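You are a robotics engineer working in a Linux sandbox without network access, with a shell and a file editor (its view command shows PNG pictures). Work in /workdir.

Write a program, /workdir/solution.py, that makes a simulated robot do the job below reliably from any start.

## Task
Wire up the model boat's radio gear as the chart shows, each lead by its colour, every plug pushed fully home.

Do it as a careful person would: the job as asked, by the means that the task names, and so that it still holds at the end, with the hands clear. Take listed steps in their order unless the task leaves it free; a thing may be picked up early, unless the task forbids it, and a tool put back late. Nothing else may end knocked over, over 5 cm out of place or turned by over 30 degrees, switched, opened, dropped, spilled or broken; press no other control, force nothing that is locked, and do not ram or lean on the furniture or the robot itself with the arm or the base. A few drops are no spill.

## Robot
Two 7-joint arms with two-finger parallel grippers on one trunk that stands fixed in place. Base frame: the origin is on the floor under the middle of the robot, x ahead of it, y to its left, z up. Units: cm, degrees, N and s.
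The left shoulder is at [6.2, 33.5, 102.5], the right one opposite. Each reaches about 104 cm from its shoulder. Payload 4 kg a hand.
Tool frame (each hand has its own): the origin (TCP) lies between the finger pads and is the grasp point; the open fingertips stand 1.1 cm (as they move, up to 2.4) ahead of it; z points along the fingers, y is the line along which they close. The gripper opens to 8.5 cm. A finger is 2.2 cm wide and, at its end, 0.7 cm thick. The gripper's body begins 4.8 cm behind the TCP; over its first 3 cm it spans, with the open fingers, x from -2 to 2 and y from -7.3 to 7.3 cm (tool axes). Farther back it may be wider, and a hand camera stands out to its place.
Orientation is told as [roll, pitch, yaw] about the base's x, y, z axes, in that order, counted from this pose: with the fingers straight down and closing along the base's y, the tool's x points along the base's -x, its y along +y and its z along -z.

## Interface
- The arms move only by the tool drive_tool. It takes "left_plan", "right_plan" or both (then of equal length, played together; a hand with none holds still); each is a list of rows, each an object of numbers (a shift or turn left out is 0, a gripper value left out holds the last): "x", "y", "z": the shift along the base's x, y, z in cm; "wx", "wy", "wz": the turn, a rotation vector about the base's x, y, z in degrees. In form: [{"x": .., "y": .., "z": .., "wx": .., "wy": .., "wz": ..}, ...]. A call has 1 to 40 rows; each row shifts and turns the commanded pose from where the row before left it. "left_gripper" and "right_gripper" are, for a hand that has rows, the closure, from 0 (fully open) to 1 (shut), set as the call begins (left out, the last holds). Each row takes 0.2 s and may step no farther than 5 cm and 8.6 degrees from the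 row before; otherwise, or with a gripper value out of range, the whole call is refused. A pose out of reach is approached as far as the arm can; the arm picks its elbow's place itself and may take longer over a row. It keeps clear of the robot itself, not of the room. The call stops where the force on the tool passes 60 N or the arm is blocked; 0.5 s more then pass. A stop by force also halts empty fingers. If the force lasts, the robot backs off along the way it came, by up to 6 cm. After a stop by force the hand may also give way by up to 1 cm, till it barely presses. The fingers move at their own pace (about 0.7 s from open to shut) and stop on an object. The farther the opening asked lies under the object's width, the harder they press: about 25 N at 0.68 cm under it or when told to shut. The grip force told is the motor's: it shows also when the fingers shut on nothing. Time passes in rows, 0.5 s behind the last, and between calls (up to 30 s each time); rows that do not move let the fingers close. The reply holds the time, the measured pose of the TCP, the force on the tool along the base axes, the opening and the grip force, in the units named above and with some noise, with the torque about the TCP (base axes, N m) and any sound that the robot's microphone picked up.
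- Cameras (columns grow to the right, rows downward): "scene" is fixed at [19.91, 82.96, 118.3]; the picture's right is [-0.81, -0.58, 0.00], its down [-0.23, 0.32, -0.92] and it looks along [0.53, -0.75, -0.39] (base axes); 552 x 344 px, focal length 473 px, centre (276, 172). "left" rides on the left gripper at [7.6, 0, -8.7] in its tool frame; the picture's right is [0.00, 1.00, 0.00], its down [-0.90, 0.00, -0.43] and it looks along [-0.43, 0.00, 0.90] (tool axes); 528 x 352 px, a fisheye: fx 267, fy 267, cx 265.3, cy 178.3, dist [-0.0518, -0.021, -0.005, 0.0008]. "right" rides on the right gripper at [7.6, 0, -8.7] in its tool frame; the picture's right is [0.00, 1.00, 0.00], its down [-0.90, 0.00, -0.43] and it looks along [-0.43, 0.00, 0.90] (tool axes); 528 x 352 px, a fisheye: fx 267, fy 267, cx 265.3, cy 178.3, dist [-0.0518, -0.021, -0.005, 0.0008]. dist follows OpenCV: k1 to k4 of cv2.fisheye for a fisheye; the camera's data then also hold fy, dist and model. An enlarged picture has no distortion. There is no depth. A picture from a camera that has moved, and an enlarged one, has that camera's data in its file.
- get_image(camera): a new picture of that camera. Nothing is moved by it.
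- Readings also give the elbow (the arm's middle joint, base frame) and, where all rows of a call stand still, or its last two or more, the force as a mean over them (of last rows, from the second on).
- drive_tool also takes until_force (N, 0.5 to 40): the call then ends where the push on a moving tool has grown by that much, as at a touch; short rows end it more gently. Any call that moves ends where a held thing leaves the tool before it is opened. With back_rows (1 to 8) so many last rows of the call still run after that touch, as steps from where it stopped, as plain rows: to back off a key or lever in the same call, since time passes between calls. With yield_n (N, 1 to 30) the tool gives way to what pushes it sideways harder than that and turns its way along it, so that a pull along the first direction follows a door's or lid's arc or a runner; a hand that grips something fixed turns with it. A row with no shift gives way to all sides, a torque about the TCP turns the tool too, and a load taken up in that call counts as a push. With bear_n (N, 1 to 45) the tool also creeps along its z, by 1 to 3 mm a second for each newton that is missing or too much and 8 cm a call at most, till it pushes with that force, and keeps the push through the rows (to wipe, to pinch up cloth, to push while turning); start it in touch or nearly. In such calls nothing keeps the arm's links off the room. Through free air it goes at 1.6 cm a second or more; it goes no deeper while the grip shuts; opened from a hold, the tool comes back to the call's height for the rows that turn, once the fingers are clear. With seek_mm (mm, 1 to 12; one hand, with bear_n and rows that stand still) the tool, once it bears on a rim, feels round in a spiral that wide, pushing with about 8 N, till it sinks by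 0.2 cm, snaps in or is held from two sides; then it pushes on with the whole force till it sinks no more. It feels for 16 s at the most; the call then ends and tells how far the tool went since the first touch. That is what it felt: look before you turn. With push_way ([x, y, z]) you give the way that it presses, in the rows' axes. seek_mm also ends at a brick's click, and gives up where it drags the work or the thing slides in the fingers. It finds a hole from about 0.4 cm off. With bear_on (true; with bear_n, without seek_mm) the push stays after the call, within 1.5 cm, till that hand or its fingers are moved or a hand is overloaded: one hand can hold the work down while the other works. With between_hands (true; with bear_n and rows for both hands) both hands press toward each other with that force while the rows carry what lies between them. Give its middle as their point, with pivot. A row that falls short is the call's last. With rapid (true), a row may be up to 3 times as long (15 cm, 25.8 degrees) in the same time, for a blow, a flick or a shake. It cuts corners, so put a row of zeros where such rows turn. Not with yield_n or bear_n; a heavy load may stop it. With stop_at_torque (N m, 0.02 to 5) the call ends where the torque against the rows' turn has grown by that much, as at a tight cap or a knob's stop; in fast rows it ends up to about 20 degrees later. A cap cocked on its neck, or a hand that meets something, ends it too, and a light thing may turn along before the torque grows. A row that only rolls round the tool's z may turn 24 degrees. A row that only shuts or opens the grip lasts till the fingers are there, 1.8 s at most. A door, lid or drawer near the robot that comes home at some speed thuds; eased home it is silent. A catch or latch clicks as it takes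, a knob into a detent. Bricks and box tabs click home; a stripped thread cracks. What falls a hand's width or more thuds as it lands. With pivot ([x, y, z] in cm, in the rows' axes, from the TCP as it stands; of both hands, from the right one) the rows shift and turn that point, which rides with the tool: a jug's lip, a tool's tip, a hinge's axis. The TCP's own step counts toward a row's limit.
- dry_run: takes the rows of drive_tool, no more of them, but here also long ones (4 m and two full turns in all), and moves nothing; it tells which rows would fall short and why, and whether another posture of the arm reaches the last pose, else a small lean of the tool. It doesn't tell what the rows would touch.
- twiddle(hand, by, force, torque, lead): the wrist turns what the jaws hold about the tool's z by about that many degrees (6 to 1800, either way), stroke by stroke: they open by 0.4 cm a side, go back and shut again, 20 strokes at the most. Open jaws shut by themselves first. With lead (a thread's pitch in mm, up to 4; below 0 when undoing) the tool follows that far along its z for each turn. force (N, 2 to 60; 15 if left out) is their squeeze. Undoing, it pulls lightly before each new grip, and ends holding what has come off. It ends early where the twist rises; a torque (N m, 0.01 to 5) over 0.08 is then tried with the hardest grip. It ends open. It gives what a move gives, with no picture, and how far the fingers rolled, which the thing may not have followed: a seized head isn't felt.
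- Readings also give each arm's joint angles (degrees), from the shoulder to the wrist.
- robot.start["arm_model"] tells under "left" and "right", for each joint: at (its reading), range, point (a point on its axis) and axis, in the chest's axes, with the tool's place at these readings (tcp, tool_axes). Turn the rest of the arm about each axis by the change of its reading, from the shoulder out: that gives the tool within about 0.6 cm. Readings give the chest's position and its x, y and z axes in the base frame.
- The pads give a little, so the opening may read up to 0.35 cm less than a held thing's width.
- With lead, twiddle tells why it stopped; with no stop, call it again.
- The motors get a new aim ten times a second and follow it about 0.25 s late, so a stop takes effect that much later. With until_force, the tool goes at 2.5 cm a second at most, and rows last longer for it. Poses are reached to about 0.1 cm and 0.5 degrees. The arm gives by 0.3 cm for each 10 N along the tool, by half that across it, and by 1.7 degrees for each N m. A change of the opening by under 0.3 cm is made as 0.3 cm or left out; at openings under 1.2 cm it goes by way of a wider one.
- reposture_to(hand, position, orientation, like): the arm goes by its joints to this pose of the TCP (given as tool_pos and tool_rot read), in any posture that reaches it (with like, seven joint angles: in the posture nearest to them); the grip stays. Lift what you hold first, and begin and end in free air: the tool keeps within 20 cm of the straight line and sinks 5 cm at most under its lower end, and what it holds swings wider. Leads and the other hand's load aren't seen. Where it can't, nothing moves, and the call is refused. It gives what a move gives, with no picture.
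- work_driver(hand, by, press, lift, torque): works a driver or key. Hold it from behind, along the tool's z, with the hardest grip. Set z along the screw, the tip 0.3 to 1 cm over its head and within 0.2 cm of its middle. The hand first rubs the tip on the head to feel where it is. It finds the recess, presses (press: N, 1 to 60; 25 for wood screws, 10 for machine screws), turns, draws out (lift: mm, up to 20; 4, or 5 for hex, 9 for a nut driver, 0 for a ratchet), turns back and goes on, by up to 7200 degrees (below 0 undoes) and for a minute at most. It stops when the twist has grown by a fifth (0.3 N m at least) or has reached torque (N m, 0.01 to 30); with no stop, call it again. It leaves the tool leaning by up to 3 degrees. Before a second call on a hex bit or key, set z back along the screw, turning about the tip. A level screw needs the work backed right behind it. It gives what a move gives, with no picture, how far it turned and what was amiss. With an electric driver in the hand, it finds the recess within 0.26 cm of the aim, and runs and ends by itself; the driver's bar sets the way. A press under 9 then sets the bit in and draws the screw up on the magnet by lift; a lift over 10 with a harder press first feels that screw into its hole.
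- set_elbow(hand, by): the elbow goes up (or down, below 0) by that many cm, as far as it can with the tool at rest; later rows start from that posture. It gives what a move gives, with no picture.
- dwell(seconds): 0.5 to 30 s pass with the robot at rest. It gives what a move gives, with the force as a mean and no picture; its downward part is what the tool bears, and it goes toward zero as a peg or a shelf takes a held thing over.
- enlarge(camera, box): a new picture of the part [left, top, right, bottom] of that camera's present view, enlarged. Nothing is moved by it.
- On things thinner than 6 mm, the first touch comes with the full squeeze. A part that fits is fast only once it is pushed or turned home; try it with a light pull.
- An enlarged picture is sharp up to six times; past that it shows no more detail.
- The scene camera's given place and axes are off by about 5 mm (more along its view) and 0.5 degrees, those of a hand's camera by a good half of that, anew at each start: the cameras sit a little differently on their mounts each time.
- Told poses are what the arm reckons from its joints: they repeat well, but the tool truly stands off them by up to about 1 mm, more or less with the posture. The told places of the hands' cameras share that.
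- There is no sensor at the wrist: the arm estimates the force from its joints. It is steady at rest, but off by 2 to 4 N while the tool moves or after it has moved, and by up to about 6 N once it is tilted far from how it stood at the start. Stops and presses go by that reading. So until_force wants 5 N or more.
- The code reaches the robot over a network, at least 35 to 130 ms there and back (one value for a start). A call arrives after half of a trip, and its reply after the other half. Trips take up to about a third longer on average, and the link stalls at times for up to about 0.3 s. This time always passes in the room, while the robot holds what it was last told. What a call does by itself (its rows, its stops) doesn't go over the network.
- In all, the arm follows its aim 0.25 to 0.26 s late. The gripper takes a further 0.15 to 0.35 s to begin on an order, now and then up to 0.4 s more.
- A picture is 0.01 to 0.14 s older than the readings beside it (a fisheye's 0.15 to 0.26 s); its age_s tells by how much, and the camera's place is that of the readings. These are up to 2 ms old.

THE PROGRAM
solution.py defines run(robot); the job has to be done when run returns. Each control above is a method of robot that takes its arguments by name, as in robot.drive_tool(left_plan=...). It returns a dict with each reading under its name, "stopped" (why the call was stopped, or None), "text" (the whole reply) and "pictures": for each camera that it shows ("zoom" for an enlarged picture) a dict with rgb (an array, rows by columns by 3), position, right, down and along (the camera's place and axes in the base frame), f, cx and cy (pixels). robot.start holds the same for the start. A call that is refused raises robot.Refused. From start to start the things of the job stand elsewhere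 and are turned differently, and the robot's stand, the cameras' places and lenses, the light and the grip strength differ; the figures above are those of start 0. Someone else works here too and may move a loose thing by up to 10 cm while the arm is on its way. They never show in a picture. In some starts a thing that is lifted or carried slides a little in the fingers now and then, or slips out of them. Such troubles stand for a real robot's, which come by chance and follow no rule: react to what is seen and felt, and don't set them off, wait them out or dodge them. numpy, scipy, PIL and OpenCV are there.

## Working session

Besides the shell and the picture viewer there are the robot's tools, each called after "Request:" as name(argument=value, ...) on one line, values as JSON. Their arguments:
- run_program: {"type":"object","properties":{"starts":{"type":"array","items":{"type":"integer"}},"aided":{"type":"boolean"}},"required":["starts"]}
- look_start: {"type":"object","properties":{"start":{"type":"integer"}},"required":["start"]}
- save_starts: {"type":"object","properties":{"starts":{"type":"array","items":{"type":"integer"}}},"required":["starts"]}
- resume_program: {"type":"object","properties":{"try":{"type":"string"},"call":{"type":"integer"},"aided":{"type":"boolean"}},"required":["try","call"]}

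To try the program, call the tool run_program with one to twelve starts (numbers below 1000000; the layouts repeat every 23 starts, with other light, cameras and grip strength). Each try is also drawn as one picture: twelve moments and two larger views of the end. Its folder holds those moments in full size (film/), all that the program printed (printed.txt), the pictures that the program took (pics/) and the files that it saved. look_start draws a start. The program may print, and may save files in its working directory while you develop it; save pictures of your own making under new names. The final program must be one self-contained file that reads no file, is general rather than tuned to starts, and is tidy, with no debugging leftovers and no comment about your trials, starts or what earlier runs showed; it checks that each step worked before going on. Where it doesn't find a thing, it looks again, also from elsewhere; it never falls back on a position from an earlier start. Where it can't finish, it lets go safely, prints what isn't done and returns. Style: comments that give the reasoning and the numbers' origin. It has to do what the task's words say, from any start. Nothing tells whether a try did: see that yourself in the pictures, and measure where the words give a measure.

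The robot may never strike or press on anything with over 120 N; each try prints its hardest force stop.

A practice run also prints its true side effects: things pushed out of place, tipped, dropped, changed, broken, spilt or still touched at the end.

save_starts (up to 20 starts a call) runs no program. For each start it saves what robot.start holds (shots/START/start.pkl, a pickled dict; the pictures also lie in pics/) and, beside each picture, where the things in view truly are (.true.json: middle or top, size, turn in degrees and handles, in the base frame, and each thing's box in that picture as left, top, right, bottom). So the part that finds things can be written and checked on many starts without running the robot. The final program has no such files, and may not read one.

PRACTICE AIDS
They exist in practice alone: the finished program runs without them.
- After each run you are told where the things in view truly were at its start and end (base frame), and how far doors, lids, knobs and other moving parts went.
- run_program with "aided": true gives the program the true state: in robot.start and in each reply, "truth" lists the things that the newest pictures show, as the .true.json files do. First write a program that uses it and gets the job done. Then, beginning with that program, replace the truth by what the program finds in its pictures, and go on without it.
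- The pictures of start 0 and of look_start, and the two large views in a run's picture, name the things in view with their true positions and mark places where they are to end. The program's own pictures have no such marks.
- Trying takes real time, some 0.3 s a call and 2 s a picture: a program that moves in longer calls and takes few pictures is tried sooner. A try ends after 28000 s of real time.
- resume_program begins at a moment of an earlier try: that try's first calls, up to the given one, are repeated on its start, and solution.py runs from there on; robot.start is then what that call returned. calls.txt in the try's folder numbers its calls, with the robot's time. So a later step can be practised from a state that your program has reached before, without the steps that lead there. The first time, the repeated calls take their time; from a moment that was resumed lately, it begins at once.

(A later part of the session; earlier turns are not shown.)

Request:
run_program(starts=[1,2,3,6,7,9], aided=true)

```text
start 1: the program ran to its end; ended at 1043 s after 583 calls; force stops 0; side effects: none; picture: runs/021_start1/film.png
truly, at the start (base frame, cm): red lead middle [86.1, 18.4, 74.2]; red plug middle [79.5, 20.8, 74.6], turned -118.0 degrees; red plug middle [76.9, 15.9, 74.6], turned -118.0 degrees; orange lead middle [82.5, 40.0, 74.2]; orange plug middle [73.3, 38.0, 74.6], turned -61.0 degrees; orange plug middle [76.0, 33.2, 74.6], turned -61.0 degrees; blue lead middle [81.5, 7.2, 74.2]; blue plug middle [73.0, 11.1, 74.6], turned -98.0 degrees; blue plug middle [72.2, 5.7, 74.6], turned -98.0 degrees; yellow lead middle [88.0, -17.6, 74.2]; yellow plug middle [82.0, -13.2, 74.6], turned -115.0 degrees; yellow plug middle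 [79.6, -18.2, 74.6], turned -115.0 degrees; green lead middle [81.4, -29.1, 74.2]; green plug middle [72.3, -32.0, 74.6], turned -55.0 degrees; green plug middle [75.4, -36.6, 74.6], turned -55.0 degrees; white lead middle [86.9, -2.9, 74.2]
truly, at the end (base frame, cm): red lead middle [63.1, 35.2, 81.5]; red plug middle [60.8, 27.8, 79.1], turned -67.0 degrees; red plug middle [60.8, 35.2, 79.5], turned -72.0 degrees; orange lead middle [82.5, 40.0, 74.2]; orange plug middle [73.3, 38.0, 74.6], turned -61.0 degrees; orange plug middle [76.0, 33.4, 74.7], turned -64.0 degrees; blue lead middle [64.4, 5.9, 80.1]; blue plug middle [60.8, 12.8, 79.1], turned -93.0 degrees; blue plug middle [60.8, 1.0, 79.5], turned 28.0 degrees; yellow lead middle [64.3, 0.5, 80.9]; yellow plug middle [60.8, 8.4, 78.9], turned -67.0 degrees; yellow plug middle [60.8, -6.4, 78.7], turned -90.0 degrees; green lead middle [66.7, -19.5, 78.6]; green plug middle [60.8, -22.6, 79.3], turned -93.0 degrees; green plug middle [76.4, -13.8, 74.7], turned -41.0 degrees; white lead middle [86.9, -3.0, 74.2]
not done: the orange lead is not plugged into FUSE OUT
not done: the orange lead is not plugged into CONTROLLER POWER
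not done: the green lead is not plugged into RECEIVER RUDDER
not done: the white lead is not plugged into RECEIVER LIGHT
not done: the white lead is not plugged into MAST LIGHT IN
7 631

start 2: the program ran to its end; ended at 1065 s after 585 calls; force stops 0; side effects: none; picture: runs/021_start2/film.png
truly, at the start (base frame, cm): red lead middle [86.1, 14.7, 74.2]; red plug middle [76.9, 13.2, 74.6], turned -63.0 degrees; red plug middle [79.4, 8.2, 74.6], turned -63.0 degrees; orange lead middle [81.0, 22.3, 74.2]; orange plug middle [72.1, 25.3, 74.6], turned -92.0 degrees; orange plug middle [71.9, 19.8, 74.6], turned -92.0 degrees; blue lead middle [80.4, -6.0, 74.2]; blue plug middle [73.2, 0.0, 74.6], turned -113.0 degrees; blue plug middle [71.0, -5.1, 74.6], turned -113.0 degrees; yellow lead middle [91.3, -31.7, 75.3]; yellow plug middle [85.4, -23.8, 74.6], turned -118.0 degrees; yellow plug middle [82.9, -28.6, 74.6], turned -118.0 degrees; green lead middle [81.6, -34.6, 74.2]; green plug middle [72.7, -31.0, 74.6], turned -95.0 degrees; green plug middle [72.2, -36.5, 74.6], turned -96.0 degrees; white lead middle [84.8, -10.0, 74.3]
truly, at the end (base frame, cm): red lead middle [64.3, 23.8, 81.3]; red plug middle [60.8, 17.8, 79.1], turned -90.0 degrees; red plug middle [60.8, 25.2, 79.5], turned -15.0 degrees; orange lead middle [80.7, 22.2, 74.2]; orange plug middle [72.1, 25.3, 74.7], turned -93.0 degrees; orange plug middle [71.9, 22.2, 74.7], turned -108.0 degrees; blue lead middle [64.7, -3.8, 80.4]; blue plug middle [60.8, 2.8, 79.1], turned -99.0 degrees; blue plug middle [60.8, -9.0, 79.5], turned 26.0 degrees; yellow lead middle [91.3, -31.7, 75.3]; yellow plug middle [85.4, -23.8, 74.7], turned -118.0 degrees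; yellow plug middle [82.9, -28.7, 74.7], turned -118.0 degrees; green lead middle [64.6, -25.3, 81.3]; green plug middle [60.8, -32.6, 79.3], turned -62.0 degrees; green plug middle [60.8, -20.8, 78.7], turned -39.0 degrees; white lead middle [84.9, -10.0, 74.2]
not done: the orange lead is not plugged into FUSE OUT
not done: the orange lead is not plugged into CONTROLLER POWER
not done: the yellow lead is not plugged into RECEIVER SPEED
not done: the yellow lead is not plugged into CONTROLLER SIGNAL
not done: the white lead is not plugged into RECEIVER LIGHT
not done: the white lead is not plugged into MAST LIGHT IN
6 649

start 3: the program ran to its end; ended at 1038 s after 586 calls; force stops 0; side effects: none; picture: runs/021_start3/film.png
truly, at the start (base frame, cm): red lead middle [87.3, 19.4, 74.3]; red plug middle [79.0, 20.9, 74.6], turned -81.0 degrees; red plug middle [79.8, 15.4, 74.6], turned -81.0 degrees; orange lead middle [86.4, 29.2, 74.2]; orange plug middle [80.8, 36.7, 74.6], turned -126.0 degrees; orange plug middle [77.5, 32.2, 74.6], turned -126.0 degrees; blue lead middle [82.3, 5.8, 74.2]; blue plug middle [74.5, 11.0, 74.6], turned -106.0 degrees; blue plug middle [72.9, 5.7, 74.6], turned -106.0 degrees; yellow lead middle [82.2, -12.3, 74.2]; yellow plug middle [72.7, -13.9, 74.6], turned -64.0 degrees; yellow plug middle [75.2, -18.9, 74.6], turned -64.0 degrees; green lead middle [81.5, -25.1, 74.2]; green plug middle [72.0, -23.5, 74.6], turned -83.0 degrees; green plug middle [72.7, -29.0, 74.6], turned -83.0 degrees; white lead middle [81.3, -2.7, 74.2]
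truly, at the end (base frame, cm): red lead middle [63.9, 31.5, 82.2]; red plug middle [60.8, 27.8, 79.1], turned -68.0 degrees; red plug middle [60.7, 35.2, 79.5], turned 39.0 degrees; orange lead middle [86.4, 29.2, 74.2]; orange plug middle [80.8, 36.7, 74.6], turned -126.0 degrees; orange plug middle [77.5, 32.2, 74.6], turned -126.0 degrees; blue lead middle [64.8, 6.0, 80.6]; blue plug middle [60.8, 12.8, 79.1], turned -102.0 degrees; blue plug middle [60.8, 1.0, 79.5], turned 40.0 degrees; yellow lead middle [69.3, -7.2, 78.0]; yellow plug middle [60.8, -6.4, 78.7], turned -74.0 degrees; yellow plug middle [74.3, -18.9, 74.7], turned 11.0 degrees; green lead middle [62.7, -14.3, 80.9]; green plug middle [60.8, -22.6, 79.3], turned -89.0 degrees; green plug middle [60.8, -10.8, 78.7], turned -78.0 degrees; white lead middle [81.3, -2.8, 74.2]
not done: the orange lead is not plugged into FUSE OUT
not done: the orange lead is not plugged into CONTROLLER POWER
not done: the yellow lead is not plugged into CONTROLLER SIGNAL
not done: the white lead is not plugged into RECEIVER LIGHT
not done: the white lead is not plugged into MAST LIGHT IN
7 634

start 6: the program ran to its end; ended at 1008 s after 540 calls; force stops 0; side effects: none; picture: runs/021_start6/film.png
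truly, at the start (base frame, cm): red lead middle [82.6, 17.3, 74.4]; red plug middle [73.3, 16.1, 74.6], turned -66.0 degrees; red plug middle [75.6, 11.0, 74.6], turned -65.0 degrees; orange lead middle [80.4, 24.5, 74.2]; orange plug middle [73.6, 30.9, 74.6], turned -116.0 degrees; orange plug middle [71.2, 25.9, 74.6], turned -116.0 degrees; blue lead middle [86.5, -1.8, 74.2]; blue plug middle [77.9, -0.6, 74.6], turned -81.0 degrees; blue plug middle [78.8, -6.1, 74.6], turned -81.0 degrees; yellow lead middle [91.4, -15.0, 77.5]; yellow plug middle [83.5, -15.8, 74.6], turned -72.0 degrees; yellow plug middle [85.2, -21.1, 74.6], turned -72.0 degrees; green lead middle [84.9, -31.2, 74.2]; green plug middle [75.8, -28.1, 74.6], turned -92.0 degrees; green plug middle [75.7, -33.7, 74.6], turned -92.0 degrees; white lead middle [80.5, -18.7, 74.2]
truly, at the end (base frame, cm): red lead middle [65.2, 20.4, 81.1]; red plug middle [60.8, 25.2, 79.5], turned -82.0 degrees; red plug middle [60.8, 17.8, 79.1], turned 36.0 degrees; orange lead middle [80.4, 24.8, 74.2]; orange plug middle [73.6, 30.9, 74.7], turned -116.0 degrees; orange plug middle [71.1, 26.4, 74.7], turned -113.0 degrees; blue lead middle [68.5, -6.4, 78.1]; blue plug middle [69.4, 5.5, 74.7], turned -180.0 degrees; blue plug middle [60.8, -9.0, 79.5], turned -74.0 degrees; yellow lead middle [77.8, -15.5, 75.8]; yellow plug middle [71.6, -24.3, 74.7], turned -42.0 degrees; yellow plug middle [84.6, -21.7, 74.7], turned 8.0 degrees; green lead middle [65.5, -27.1, 81.6]; green plug middle [60.8, -20.8, 78.7], turned -86.0 degrees; green plug middle [60.8, -32.6, 79.3], turned 83.0 degrees; white lead middle [61.7, -33.5, 81.9]
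not done: the orange lead is not plugged into FUSE OUT
not done: the orange lead is not plugged into CONTROLLER POWER
not done: the blue lead is not plugged into CONTROLLER MOTOR
not done: the yellow lead is not plugged into RECEIVER SPEED
not done: the yellow lead is not plugged into CONTROLLER SIGNAL
7 632

start 7: the program ran to its end; ended at 1041 s after 591 calls; force stops 0; side effects: none; picture: runs/021_start7/film.png
truly, at the start (base frame, cm): red lead middle [86.1, 31.3, 74.2]; red plug middle [77.7, 31.1, 74.6], turned -56.0 degrees; red plug middle [80.8, 26.5, 74.6], turned -56.0 degrees; orange lead middle [82.6, 44.2, 74.2]; orange plug middle [73.3, 43.2, 74.6], turned -66.0 degrees; orange plug middle [75.5, 38.1, 74.6], turned -66.0 degrees; blue lead middle [85.4, 17.7, 74.2]; blue plug middle [77.9, 19.4, 74.6], turned -102.0 degrees; blue plug middle [76.8, 14.0, 74.6], turned -102.0 degrees; yellow lead middle [80.3, -15.0, 74.2]; yellow plug middle [73.7, -8.1, 74.6], turned -119.0 degrees; yellow plug middle [71.0, -12.9, 74.6], turned -119.0 degrees; green lead middle [79.9, -29.5, 74.2]; green plug middle [74.4, -21.8, 74.6], turned -128.0 degrees; green plug middle [71.0, -26.2, 74.6], turned -128.0 degrees; white lead middle [87.0, 3.9, 74.2]
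truly, at the end (base frame, cm): red lead middle [64.5, 41.6, 80.8]; red plug middle [60.8, 37.8, 79.1], turned -103.0 degrees; red plug middle [60.8, 45.2, 79.5], turned -99.0 degrees; orange lead middle [64.3, 29.5, 80.7]; orange plug middle [60.8, 27.2, 79.1], turned -73.0 degrees; orange plug middle [60.8, 33.4, 79.1], turned -20.0 degrees; blue lead middle [64.9, 19.4, 82.5]; blue plug middle [60.8, 22.8, 79.1], turned -76.0 degrees; blue plug middle [60.8, 11.0, 79.5], turned -40.0 degrees; yellow lead middle [80.3, -15.0, 74.2]; yellow plug middle [73.7, -8.1, 74.6], turned -119.0 degrees; yellow plug middle [71.0, -12.9, 74.6], turned -119.0 degrees; green lead middle [69.0, -10.6, 79.9]; green plug middle [76.6, -19.1, 74.7], turned -142.0 degrees; green plug middle [60.8, -12.6, 79.3], turned -83.0 degrees; white lead middle [72.5, 5.4, 74.8]
setback: the white plug does not go into RECEIVER LIGHT
not done: the yellow lead is not plugged into RECEIVER SPEED
not done: the yellow lead is not plugged into CONTROLLER SIGNAL
not done: the green lead is not plugged into RECEIVER RUDDER
not done: the white lead is not plugged into RECEIVER LIGHT
not done: the white lead is not plugged into MAST LIGHT IN
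7 631

start 9: the program ran to its end; ended at 1071 s after 591 calls; force stops 0; side effects: none; picture: runs/021_start9/film.png
truly, at the start (base frame, cm): red lead middle [83.9, 14.0, 74.2]; red plug middle [74.9, 16.6, 74.6], turned -89.0 degrees; red plug middle [75.0, 11.0, 74.6], turned -89.0 degrees; orange lead middle [82.6, 27.9, 74.2]; orange plug middle [74.3, 32.1, 74.6], turned -99.0 degrees; orange plug middle [73.4, 26.7, 74.6], turned -100.0 degrees; blue lead middle [81.1, 0.7, 74.2]; blue plug middle [73.2, 5.8, 74.6], turned -106.0 degrees; blue plug middle [71.7, 0.4, 74.6], turned -106.0 degrees; yellow lead middle [81.4, -24.1, 74.2]; yellow plug middle [73.1, -19.5, 74.6], turned -102.0 degrees; yellow plug middle [71.9, -24.9, 74.6], turned -102.0 degrees; green lead middle [85.9, -41.4, 74.2]; green plug middle [79.1, -34.6, 74.6], turned -118.0 degrees; green plug middle [76.5, -39.5, 74.6], turned -118.0 degrees; white lead middle [83.0, -15.2, 74.2]
truly, at the end (base frame, cm): red lead middle [69.4, 20.6, 77.7]; red plug middle [60.8, 22.8, 79.1], turned -79.0 degrees; red plug middle [75.5, 8.7, 74.7], turned 21.0 degrees; orange lead middle [82.6, 27.9, 74.2]; orange plug middle [74.3, 32.1, 74.6], turned -99.0 degrees; orange plug middle [73.4, 26.7, 74.6], turned -100.0 degrees; blue lead middle [65.8, 2.6, 81.8]; blue plug middle [60.8, 7.8, 79.1], turned -105.0 degrees; blue plug middle [60.8, -4.0, 79.5], turned -59.0 degrees; yellow lead middle [64.2, -3.4, 81.8]; yellow plug middle [60.8, -11.4, 78.7], turned -91.0 degrees; yellow plug middle [60.8, 3.4, 78.9], turned 60.0 degrees; green lead middle [85.9, -41.4, 74.2]; green plug middle [79.1, -34.6, 74.6], turned -118.0 degrees; green plug middle [76.5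, -39.5, 74.6], turned -118.0 degrees; white lead middle [65.2, -28.0, 82.1]
not done: the red lead is not plugged into BATTERY OUT
not done: the orange lead is not plugged into FUSE OUT
not done: the orange lead is not plugged into CONTROLLER POWER
not done: the green lead is not plugged into RECEIVER RUDDER
not done: the green lead is not plugged into SERVO IN
7 638
```

```bash
cd /workdir && ls && ls src runs | head -120 && wc -l src/*.py
```

```text
__pycache__
build.sh
cam0.py
e1.py
e2.py
e3.py
e4.py
e5.py
ev.sh
lg.sh
lib0.py
m1.py
m2.py
m3.py
m4.py
mm.py
mont.py
off.py
old
pics
pk.py
pv.py
runs
seg.sh
shots
solution.py
src
start0
sub.py
t1.py
t2.py
t3.py
tr.py
truth.py
v
runs:
003_start0
004_start0
005_start0
006_start0
007_start0
008_start0
008_start1
008_start10
008_start11
008_start2
008_start3
008_start4
008_start5
008_start6
008_start7
008_start8
008_start9
009_start0
010_start1
010_start13
010_start19
010_start21
011_start0
011_start2
011_start3
012_start0
012_start2
012_start3
013_start0
013_start3
014_start0
014_start14
014_start3
014_start8
015_start0
015_start14
015_start3
015_start5
015_start6
015_start8
016_start0
016_start1
016_start2
016_start3
016_start4
016_start5
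016_start6
016_start7
016_start8
016_start9
017_start7
018_start7
019_start7
020_start7
021_start1
021_start2
021_start3
021_start6
021_start7
021_start9

src:
a_head.py
b_view.py
c_plugs.py
d_arms.py
dbg.py
e_plan.py
f_job.py
t_cal.py
t_exp.py
t_force.py
t_run.py
   154 src/a_head.py
   198 src/b_view.py
   265 src/c_plugs.py
   187 src/d_arms.py
    35 src/dbg.py
   202 src/e_plan.py
   690 src/f_job.py
    18 src/t_cal.py
    58 src/t_exp.py
    24 src/t_force.py
    11 src/t_run.py
  1842 total
```

```bash
cd /workdir && cat src/a_head.py src/b_view.py
```

```text
"""Wire the model boat's radio gear: six leads, twelve plugs, twelve upright sockets.

The plugs lie flat and the sockets face up.  A hand therefore takes a plug from
above, with its camera on the cord's side, and swings forward by a right angle: the
pin then points down and the camera sees pin and socket between the fingers.

Units: cm, degrees, N.  Places are in the base frame unless said otherwise.
"""
from collections import Counter, namedtuple
from contextlib import contextmanager, suppress

import cv2
import numpy as np
from scipy.optimize import least_squares
from scipy.spatial import cKDTree
from scipy.spatial.transform import Rotation

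# ---------------------------------------------------------------- the gear

# The wiring chart, row by row.
CHART = {
    "red": ("BATTERY OUT", "FUSE IN"),
    "orange": ("FUSE OUT", "CONTROLLER POWER"),
    "blue": ("CONTROLLER MOTOR", "MOTOR IN"),
    "yellow": ("RECEIVER SPEED", "CONTROLLER SIGNAL"),
    "green": ("RECEIVER RUDDER", "SERVO IN"),
    "white": ("RECEIVER LIGHT", "MAST LIGHT IN"),
}
POWER_LEADS = ("red", "orange", "blue")  # thick, short pins; the others have thin, long ones

# Hue of each coloured lead and how far it may stray, in degrees.  Orange and yellow are narrow
# because the board's wood (40) lies between them.
HUES = {"red": (1, 9), "orange": (25, 8), "yellow": (51, 7), "green": (128, 14), "blue": (221, 14)}
# A plug, measured in close pictures: a barrel, with a strain relief behind it and a pin before it.
BARREL_RADIUS, BARREL_HALF, RELIEF_END = 0.65, 1.3, 2.3
PIN_LENGTH = {True: 1.0, False: 1.4}  # power, signal
PIN_RIMS = {True: ((2.14, 0.27), (2.27, 0.2)), False: ((2.57, 0.16), (2.77, 0.05))}  # place and radius where its taper begins and ends
# Share of a plug's outline that has to show: where one is expected, with a cord on it, by itself.
PLUG_SEEN, PLUG_LIKELY, PLUG_SURE = 0.3, 0.42, 0.75
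SLACK_REACH = 20.0  # this far from its plugged-in mate a plug is neither pulled nor pushed by the stiff cord
# Plugging in one end swings the other sideways and rolls it toward the board.  Unless it lies this far behind
# the sockets and this far from that socket, it ends against the board's edge, where no finger fits.
CLEAR_BEHIND, CLEAR_REACH = 14.3, 17.8
HANG_HEIGHT, HANG_OUT = 32.0, 6.0  # held this high by one plug, a lead hangs free; its other plug this far out
# The force reading is off by up to 4 N in motion: a touch has to be more, a bump in free air much more.
TOUCH, BUMP = 7.0, 14.0
PUSH = 21.0  # a plug snaps home at less; the barrel slides in a weak grip at about 29 N
HOLD_SEEN = 0.38  # least score of a plug in the fingers; clear ones have 0.45 to 0.65

# Before giving up: rounds over all leads, attempts at a lead in each, seconds in all.
LAPS, ATTEMPTS, PATIENCE = 3, 8, 2600.0

# The board's own frame has its origin on the table under MOTOR IN, y along the row of
# sockets toward the battery and x toward the back.  Its measures are triangulated from
# close pictures.  Sockets: y, height of the rim.
SOCKETS = {
    "BATTERY OUT": (34.35, 4.4), "FUSE IN": (26.9, 3.9), "FUSE OUT": (22.5, 3.9),
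    "CONTROLLER POWER": (16.2, 3.9), "CONTROLLER MOTOR": (11.8, 3.9),
    "CONTROLLER SIGNAL": (7.4, 3.9), "MOTOR IN": (0.0, 4.4), "RECEIVER SPEED": (-7.5, 3.6),
    "RECEIVER RUDDER": (-11.9, 3.6), "RECEIVER LIGHT": (-16.3, 3.6),
    "SERVO IN": (-23.6, 4.2), "MAST LIGHT IN": (-32.1, 3.9),
}
LEAD_OF = {socket: colour for colour, pair in CHART.items() for socket in pair}
# Modules: middle y, half width, height, hue (None for the black and the grey one).
MODULES = [(34.35, 3.2, 4.3, 221), (24.7, 4.3, 3.8, 2), (11.8, 6.5, 3.8, None), (0.0, 3.2, 4.3, None),
           (-11.9, 6.5, 3.5, 150), (-23.6, 3.2, 4.1, 275), (-32.1, 3.2, 3.8, 22)]
MODULE_X, BOARD_BACK = (-2.8, 4.2), 7.8
# All that stands on the table here, as boxes: x from, to, y from, to, height.
FIXTURES = [(*MODULE_X, y - half, y + half, top) for y, half, top, _ in MODULES] + [
    (-3.3, BOARD_BACK, -36.6, 38.8, 1.1),  # the board itself
    (3.6, 8.4, -1.8, 1.8, 5.0),       # motor and propeller
    (4.2, 5.0, -17.7, -16.9, 10.0),   # aerial
    (3.6, 7.6, -24.4, -22.8, 5.4),    # rudder
    (4.5, 6.1, -32.9, -31.3, 8.6)]    # mast lamp
CHART_FOOT, CHART_HALF, CHART_SLOPE = 29.3, 22.0, 1.73  # it leans back by 30 degrees
RING_HEIGHT = 0.1  # of a socket over its module
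HOLE_RADIUS = {True: 0.325, False: 0.235}  # to the bright ring; power, signal

# ---------------------------------------------------------------- the hand

HANDS = ("left", "right")
SIDE = {"left": 1, "right": -1}
UP = np.array([0.0, 0.0, 1.0])
CAMERA_AT = np.array([7.63, 0.0, -8.67])  # tool frame, from the pictures' data
CAMERA_ALONG = np.array([-0.22, 0.0, 0.975])  # to the middle of the picture's part above the fingers
# Parts of a hand's picture: all above the fingers, a plug just ahead of them, a plug in them.
WIDE_BOX, CLOSE_BOX, HAND_BOX = [145, 0, 385, 240], [185, 110, 345, 270], [205, 175, 325, 295]
FINGERTIP, PAD_HALF = 2.4, 1.1  # the nearly shut fingers' end ahead of the TCP, and half their width
WRIST_TO_TCP = 31.0  # from the arm model
ARM_LENGTH = 72.8    # shoulder to wrist is 73.5 when stretched; keep a little bend
ARM_FOLDED = 25.2    # shoulder to wrist with the elbow at its end
YAW_RANGE = 168.0    # about the arm's bearing; the last joint ends at 175
WIDEST_REACH = 55.0  # across from its shoulder, at which a hand can still come square at a socket
APPROACH_GAP = 2.5
DEEPEST = 0.8        # the fingertips go no farther than this past a plug's axis
CARRY_HEIGHT = 13.3  # over the table: the pin clears the aerial
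GIVE = 0.047         # cm for each N by which the arm gives at the fingertips
# Tilts of the fingers toward the pin.  Under 6 degrees the hand would meet the table's edge when it is at
# a socket; over 33 the barrel hides the hole from the camera.  Most plugs lie too far off for such a
# tilt.  Down to -16 the pads still cover the barrel, which can then be swivelled in them.
LEAST_TILT, GOOD_TILT, BEST_TILT, MOST_TILT = -16.0, 6.0, 15.0, 33.0
# What it costs to take a plug at each tilt: nothing, a swivel, or laying it down nearer and starting over.
TILT_COST = {14: 0, 10: 0.5, 18: 1, 22: 3, 4: 5, 0: 5, -4: 5.5, -8: 6, -12: 7, -15: 8,
             -20: 18, -24: 19, -28: 20, -32: 22, 28: 9}
UPRIGHT = 88.5       # a plug's pitch over its socket: a push tips the hand by the rest


def unit(v):
    return v / np.linalg.norm(v, axis=-1, keepdims=True)


def wrap(angle):
    return (angle + 180.0) % 360.0 - 180.0


def heading(angle):
    """Level unit vector(s) at this angle from the x axis."""
    a = np.radians(angle)
    return np.stack([np.cos(a), np.sin(a), np.zeros_like(a)], -1)


def bearing(v):
    return np.degrees(np.arctan2(v[..., 1], v[..., 0]))


def ramp(x, low, high):
    return np.clip((x - low) / (high - low), 0.0, 1.0)


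def lattice(*axes):
    """All combinations of these values, one to a row."""
    return np.stack(np.meshgrid(*axes), -1).reshape(-1, len(axes))


def tool_axes(yaw, lean):
    """Tool axes (columns) with the jaws closing level.

    At lean 0 the fingers point down and the camera stands out toward `yaw`;
    at lean 90 the fingers point toward `yaw` and the camera is on top.
    """
    ahead, a = heading(yaw), np.radians(lean)
    x = np.cos(a) * ahead + np.sin(a) * UP
    z = np.sin(a) * ahead - np.cos(a) * UP
    return np.stack([x, np.cross(z, x), z], 1)


def closure(gap):
    """Gripper value for an opening: it reads 8.5 at 0, 0.77 at 0.9, and is linear between."""
    return float(np.interp(gap, [0.0, 0.77, 1.68, 4.27, 8.5], [1.0, 0.9, 0.8, 0.5, 0.0]))


class Setback(Exception):
    """A step did not work out; the job goes on from a fresh look."""


# ---------------------------------------------------------------- pictures

class View:
    """A picture and its camera.  `mount` corrects the told place: shift and turn in camera axes."""

    def __init__(self, picture, mount=np.zeros(6)):
        self.rgb = np.asarray(picture["rgb"])
        self.told_at = np.array(picture["position"], float)
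        axes = np.array([picture["right"], picture["down"], picture["along"]], float).T
        self.told_axes = Rotation.from_matrix(axes).as_matrix()
        self.focal = np.array([picture["f"], picture.get("fy", picture["f"])], float)
        self.middle = np.array([picture["cx"], picture["cy"]], float)
        self.fisheye = np.array(picture["dist"]) if picture.get("model") == "fisheye" else None
        self.maps, self.gain = {}, np.ones(3, np.float32)
        self.set_mount(mount)

    def set_mount(self, mount):
        self.at = self.told_at + self.told_axes @ mount[:3]
        self.axes = self.told_axes @ Rotation.from_rotvec(mount[3:], degrees=True).as_matrix()

    def project(self, points):
        q = (np.asarray(points, float) - self.at) @ self.axes
        if self.fisheye is None:
            return q[..., :2] / np.maximum(q[..., 2:], 1e-3) * self.focal + self.middle
        off = np.maximum(np.linalg.norm(q[..., :2], axis=-1, keepdims=True), 1e-9)
        angle = np.minimum(np.arctan2(off, q[..., 2:]), 1.4)
        bent = angle * np.polyval(np.r_[self.fisheye[::-1], 1.0], angle ** 2)
        return q[..., :2] / off * bent * self.focal + self.middle

    def sees(self, points, margin=3):
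        pixel = self.project(points)
        return ((pixel > margin) & (pixel < np.array(self.rgb.shape[1::-1]) - margin)).all(-1)

    def sample(self, image, points):
        """Values of `image` at a 2-D array of points in space (pixel centres lie at +0.5)."""
        pixel = (self.project(points) - 0.5).astype(np.float32)
        return cv2.remap(image, pixel, None, cv2.INTER_LINEAR, borderMode=cv2.BORDER_REPLICATE)

    def slide(self, point, height):
        """Move a point along its line of sight to this height."""
        way = point - self.at
        return self.at + way * (height - self.at[2]) / way[..., 2:]


def level_grid(middle, half, step):
    """Square grid of points round `middle`: first index along x, second along y."""
    d = np.arange(-round(half / step), round(half / step) + 1) * step
    return middle + np.stack(np.broadcast_arrays(d[:, None], d[None, :], 0.0), -1)


def find_hole(view, near, radius, within):
    """Middle of the socket nearest to the look of one, on the level of `near`; None if unsure.

    A socket is a dark disc in a thin bright ring.  That step from dark to bright survives
    shadow, the black module and most glare, so it is all that is asked for.
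    """
    step = 0.02
    if not view.sees(near, 12):
        return None
    grid = level_grid(near, within + 0.5, step)
    grey = np.log(view.rgb.astype(np.float32).mean(2) + 12.0)
    patch = cv2.GaussianBlur(view.sample(grey, grid), (0, 0), 1.0)
    rays = heading(np.arange(0.0, 360.0, 11.25))[:, :2]
    n, edge = len(patch), int(0.5 / step)

    def shifted(offset):
        i, j = np.rint(offset / step).astype(int) + edge
        return patch[i:i + n - 2 * edge, j:j + n - 2 * edge]

    rise = np.stack([shifted(r * (radius + 0.025)) - shifted(r * (radius - 0.07)) for r in rays])
    score = np.minimum(rise, 0.25).mean(0) + np.minimum(np.percentile(rise, 25, axis=0), 0.25)
    middle = np.array(np.unravel_index(score.argmax(), score.shape), float) + edge
    # Fit a circle to the steepest rise on each ray, twice, leaving out hidden parts.
    along = np.arange(radius - 0.14, radius + 0.1, 0.005) / step
    for _ in range(2):
        at = (middle + rays[:, None] * along[None, :, None]).astype(np.float32)
        slope = np.diff(cv2.remap(patch, at[..., 1], at[..., 0], cv2.INTER_CUBIC), axis=1)
        slope = cv2.GaussianBlur(slope, (9, 1), 2.0)
        found = (along[slope.argmax(1)] + along[1:][slope.argmax(1)]) / 2
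        design, good = np.c_[rays, np.ones(len(rays))], slope.max(1) > 0.003
        for limit in (0.06, 0.035, 0.025):
            if good.sum() < 20:
                return None
            fit = np.linalg.lstsq(design[good], found[good], rcond=None)[0]
            good = (np.abs(design @ fit - found) < limit / step) & (slope.max(1) > 0.003)
        middle += fit[:2]
    if good.sum() < 22 or abs(fit[2] * step - radius + 0.02) > 0.055:
        return None
    return grid[0, 0] + np.r_[middle * step, 0.0]


class Board:
    """Where the board stands: its origin and its turn about the vertical."""

    def __init__(self, pose):
        self.pose = np.array(pose, float)
        self.origin, self.yaw, self.table = self.pose[:3], self.pose[3], self.pose[2]
        self.axes = Rotation.from_euler("z", self.yaw, degrees=True).as_matrix()

    def to_base(self, points):
        return np.asarray(points, float) @ self.axes.T + self.origin

    def to_board(self, points):
        return (points - self.origin) @ self.axes

    def socket(self, name):
        return self.to_base([0.0, *SOCKETS[name]])

    def open_to_plugs(self, points):
        """Is this on the table, within a lead's length of the board and short of the chart?"""
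        x, y, _ = np.moveaxis(self.to_board(points), -1, 0)
        return (x > -11) & (x < np.where(np.abs(y) < CHART_HALF, CHART_FOOT, 33)) & (np.abs(y) < 60)

    def floor(self, point):
        """The height of what is under a point."""
        x, y, z = self.to_board(point)
        return self.table + max([0.0] + [top for x0, x1, y0, y1, top in FIXTURES if x0 < x < x1 and y0 < y < y1 and top < z])

    def off_chart(self, points):
        x, y, z = np.moveaxis(self.to_board(points), -1, 0)
        return np.maximum((z - CHART_SLOPE * (x - CHART_FOOT)) / np.hypot(1.0, CHART_SLOPE), np.abs(y) - CHART_HALF)

    def clearance(self, points, boxes=()):
        """How far points are from the fixtures, the chart and any further boxes (not the table)."""
        x, y, z = np.moveaxis(self.to_board(points), -1, 0)
        gaps = [self.off_chart(points)]
        for x0, x1, y0, y1, top in [*FIXTURES, *boxes]:
            out = np.stack([np.maximum(x0 - x, x - x1), np.maximum(y0 - y, y - y1), z - top])
            gaps.append(np.linalg.norm(np.maximum(out, 0), axis=0) + np.minimum(out.max(0), 0))
        return np.min(gaps, axis=0)


def find_board(views):
    """Rough pose of the board from the five coloured module tops; None if they are not seen."""
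    tops = [(x, y + f * half, top, hue) for y, half, top, hue in MODULES if hue is not None
            for x in np.linspace(MODULE_X[0] + 0.4, MODULE_X[1] - 0.4, 4) for f in np.linspace(-0.9, 0.9, 4)]
    tops = np.array(tops)
    colours = [cv2.cvtColor(v.rgb.astype(np.float32) / 255, cv2.COLOR_RGB2HSV) for v in views]

    def share_seen(poses):
        points = (poses[:, None, :3] + heading(poses[:, 3])[:, None] * tops[:, :1]
                  + heading(poses[:, 3] + 90)[:, None] * tops[:, 1:2] + UP * tops[:, 2:3])
        hits = []
        for view, hsv in zip(views, colours):
            pixel = (view.project(points) - 0.5).astype(np.float32)
            h, s, v = cv2.split(cv2.remap(hsv, pixel, None, cv2.INTER_NEAREST))
            hits.append((np.abs(wrap(h - tops[:, 3])) < 14) & (s > 0.5) & (v > 0.15))
        return np.mean(hits, (0, 2))

    # Anywhere before the robot, at the height of a table, about square to the robot.
    poses = lattice(np.arange(48, 76, 2.0), np.arange(-26, 27, 2.0), np.arange(68, 81, 3.0), np.arange(-12, 13, 4.0))
    for size in (1.0, 0.4, 0.2):
        best = poses[share_seen(poses).argmax()]
        d = np.arange(-3, 4) * size
        poses = best + lattice(d, d, d, d)
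    share = share_seen(poses)
    return Board(poses[share > 0.97 * share.max()].mean(0)) if share.max() > 0.3 else None


def calibrate(shots, board):
    """Fit the board's pose and both cameras' mounts to the sockets seen in (hand, view) pairs.

    The mounts are told to about 3 mm and 0.3 degrees only, which is more than a hole's radius.
    Returns the board, the mounts and, for each hand, the number of views that bear them out.
    """
    guess = np.r_[board.pose, np.zeros(12)]
    prior = np.r_[np.full(4, 2.0), np.tile([0.4, 0.4, 0.4, 0.4, 0.4, 0.4], 2)]

    def apply(x):
        for hand, view in shots:
            view.set_mount(x[4 + 6 * HANDS.index(hand):][:6])
        return Board(x[:4])

    def misses(x, seen):
        """How far each line of sight passes from its socket, in the picture's two directions."""
        placed = apply(x)
        return np.array([(v.project(placed.socket(name)) - pixel) / v.focal * depth
                         for _, v, name, pixel, depth in seen])

    x, seen = guess, []
    for within in (1.2, 0.5):
        board, seen = apply(x), []
        for hand, view in shots:
            for name in SOCKETS:
                hole = find_hole(view, board.socket(name), HOLE_RADIUS[LEAD_OF[name] in POWER_LEADS], within)
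                if hole is not None:
                    seen.append((hand, view, name, view.project(hole), np.linalg.norm(hole - view.at)))
        if len(seen) < 8:
            return board, dict.fromkeys(HANDS, np.zeros(6)), dict.fromkeys(HANDS, 0)
        # Told poses are good to about 1 mm, so that is the scale of an honest miss.
        x = least_squares(lambda x: np.r_[misses(x, seen).ravel() / 0.1, (x - guess) / prior], x, loss="soft_l1").x
    good = np.linalg.norm(misses(x, seen), axis=1) < 0.25
    note("calib", np.round(x, 2), len(seen), good.sum(), np.sqrt((misses(x, seen)[good] ** 2).mean()).round(3))  #DBG
    keep("calib", dict(x=x, seen=[(h, v.told_at, v.told_axes, v.focal, v.middle, n, p, d) for h, v, n, p, d in seen]))  #DBG
    counts = {h: len({id(s[1]) for s, ok in zip(seen, good) if ok and s[0] == h}) for h in HANDS}
    return apply(x), dict(zip(HANDS, x[4:].reshape(2, 6))), counts
```

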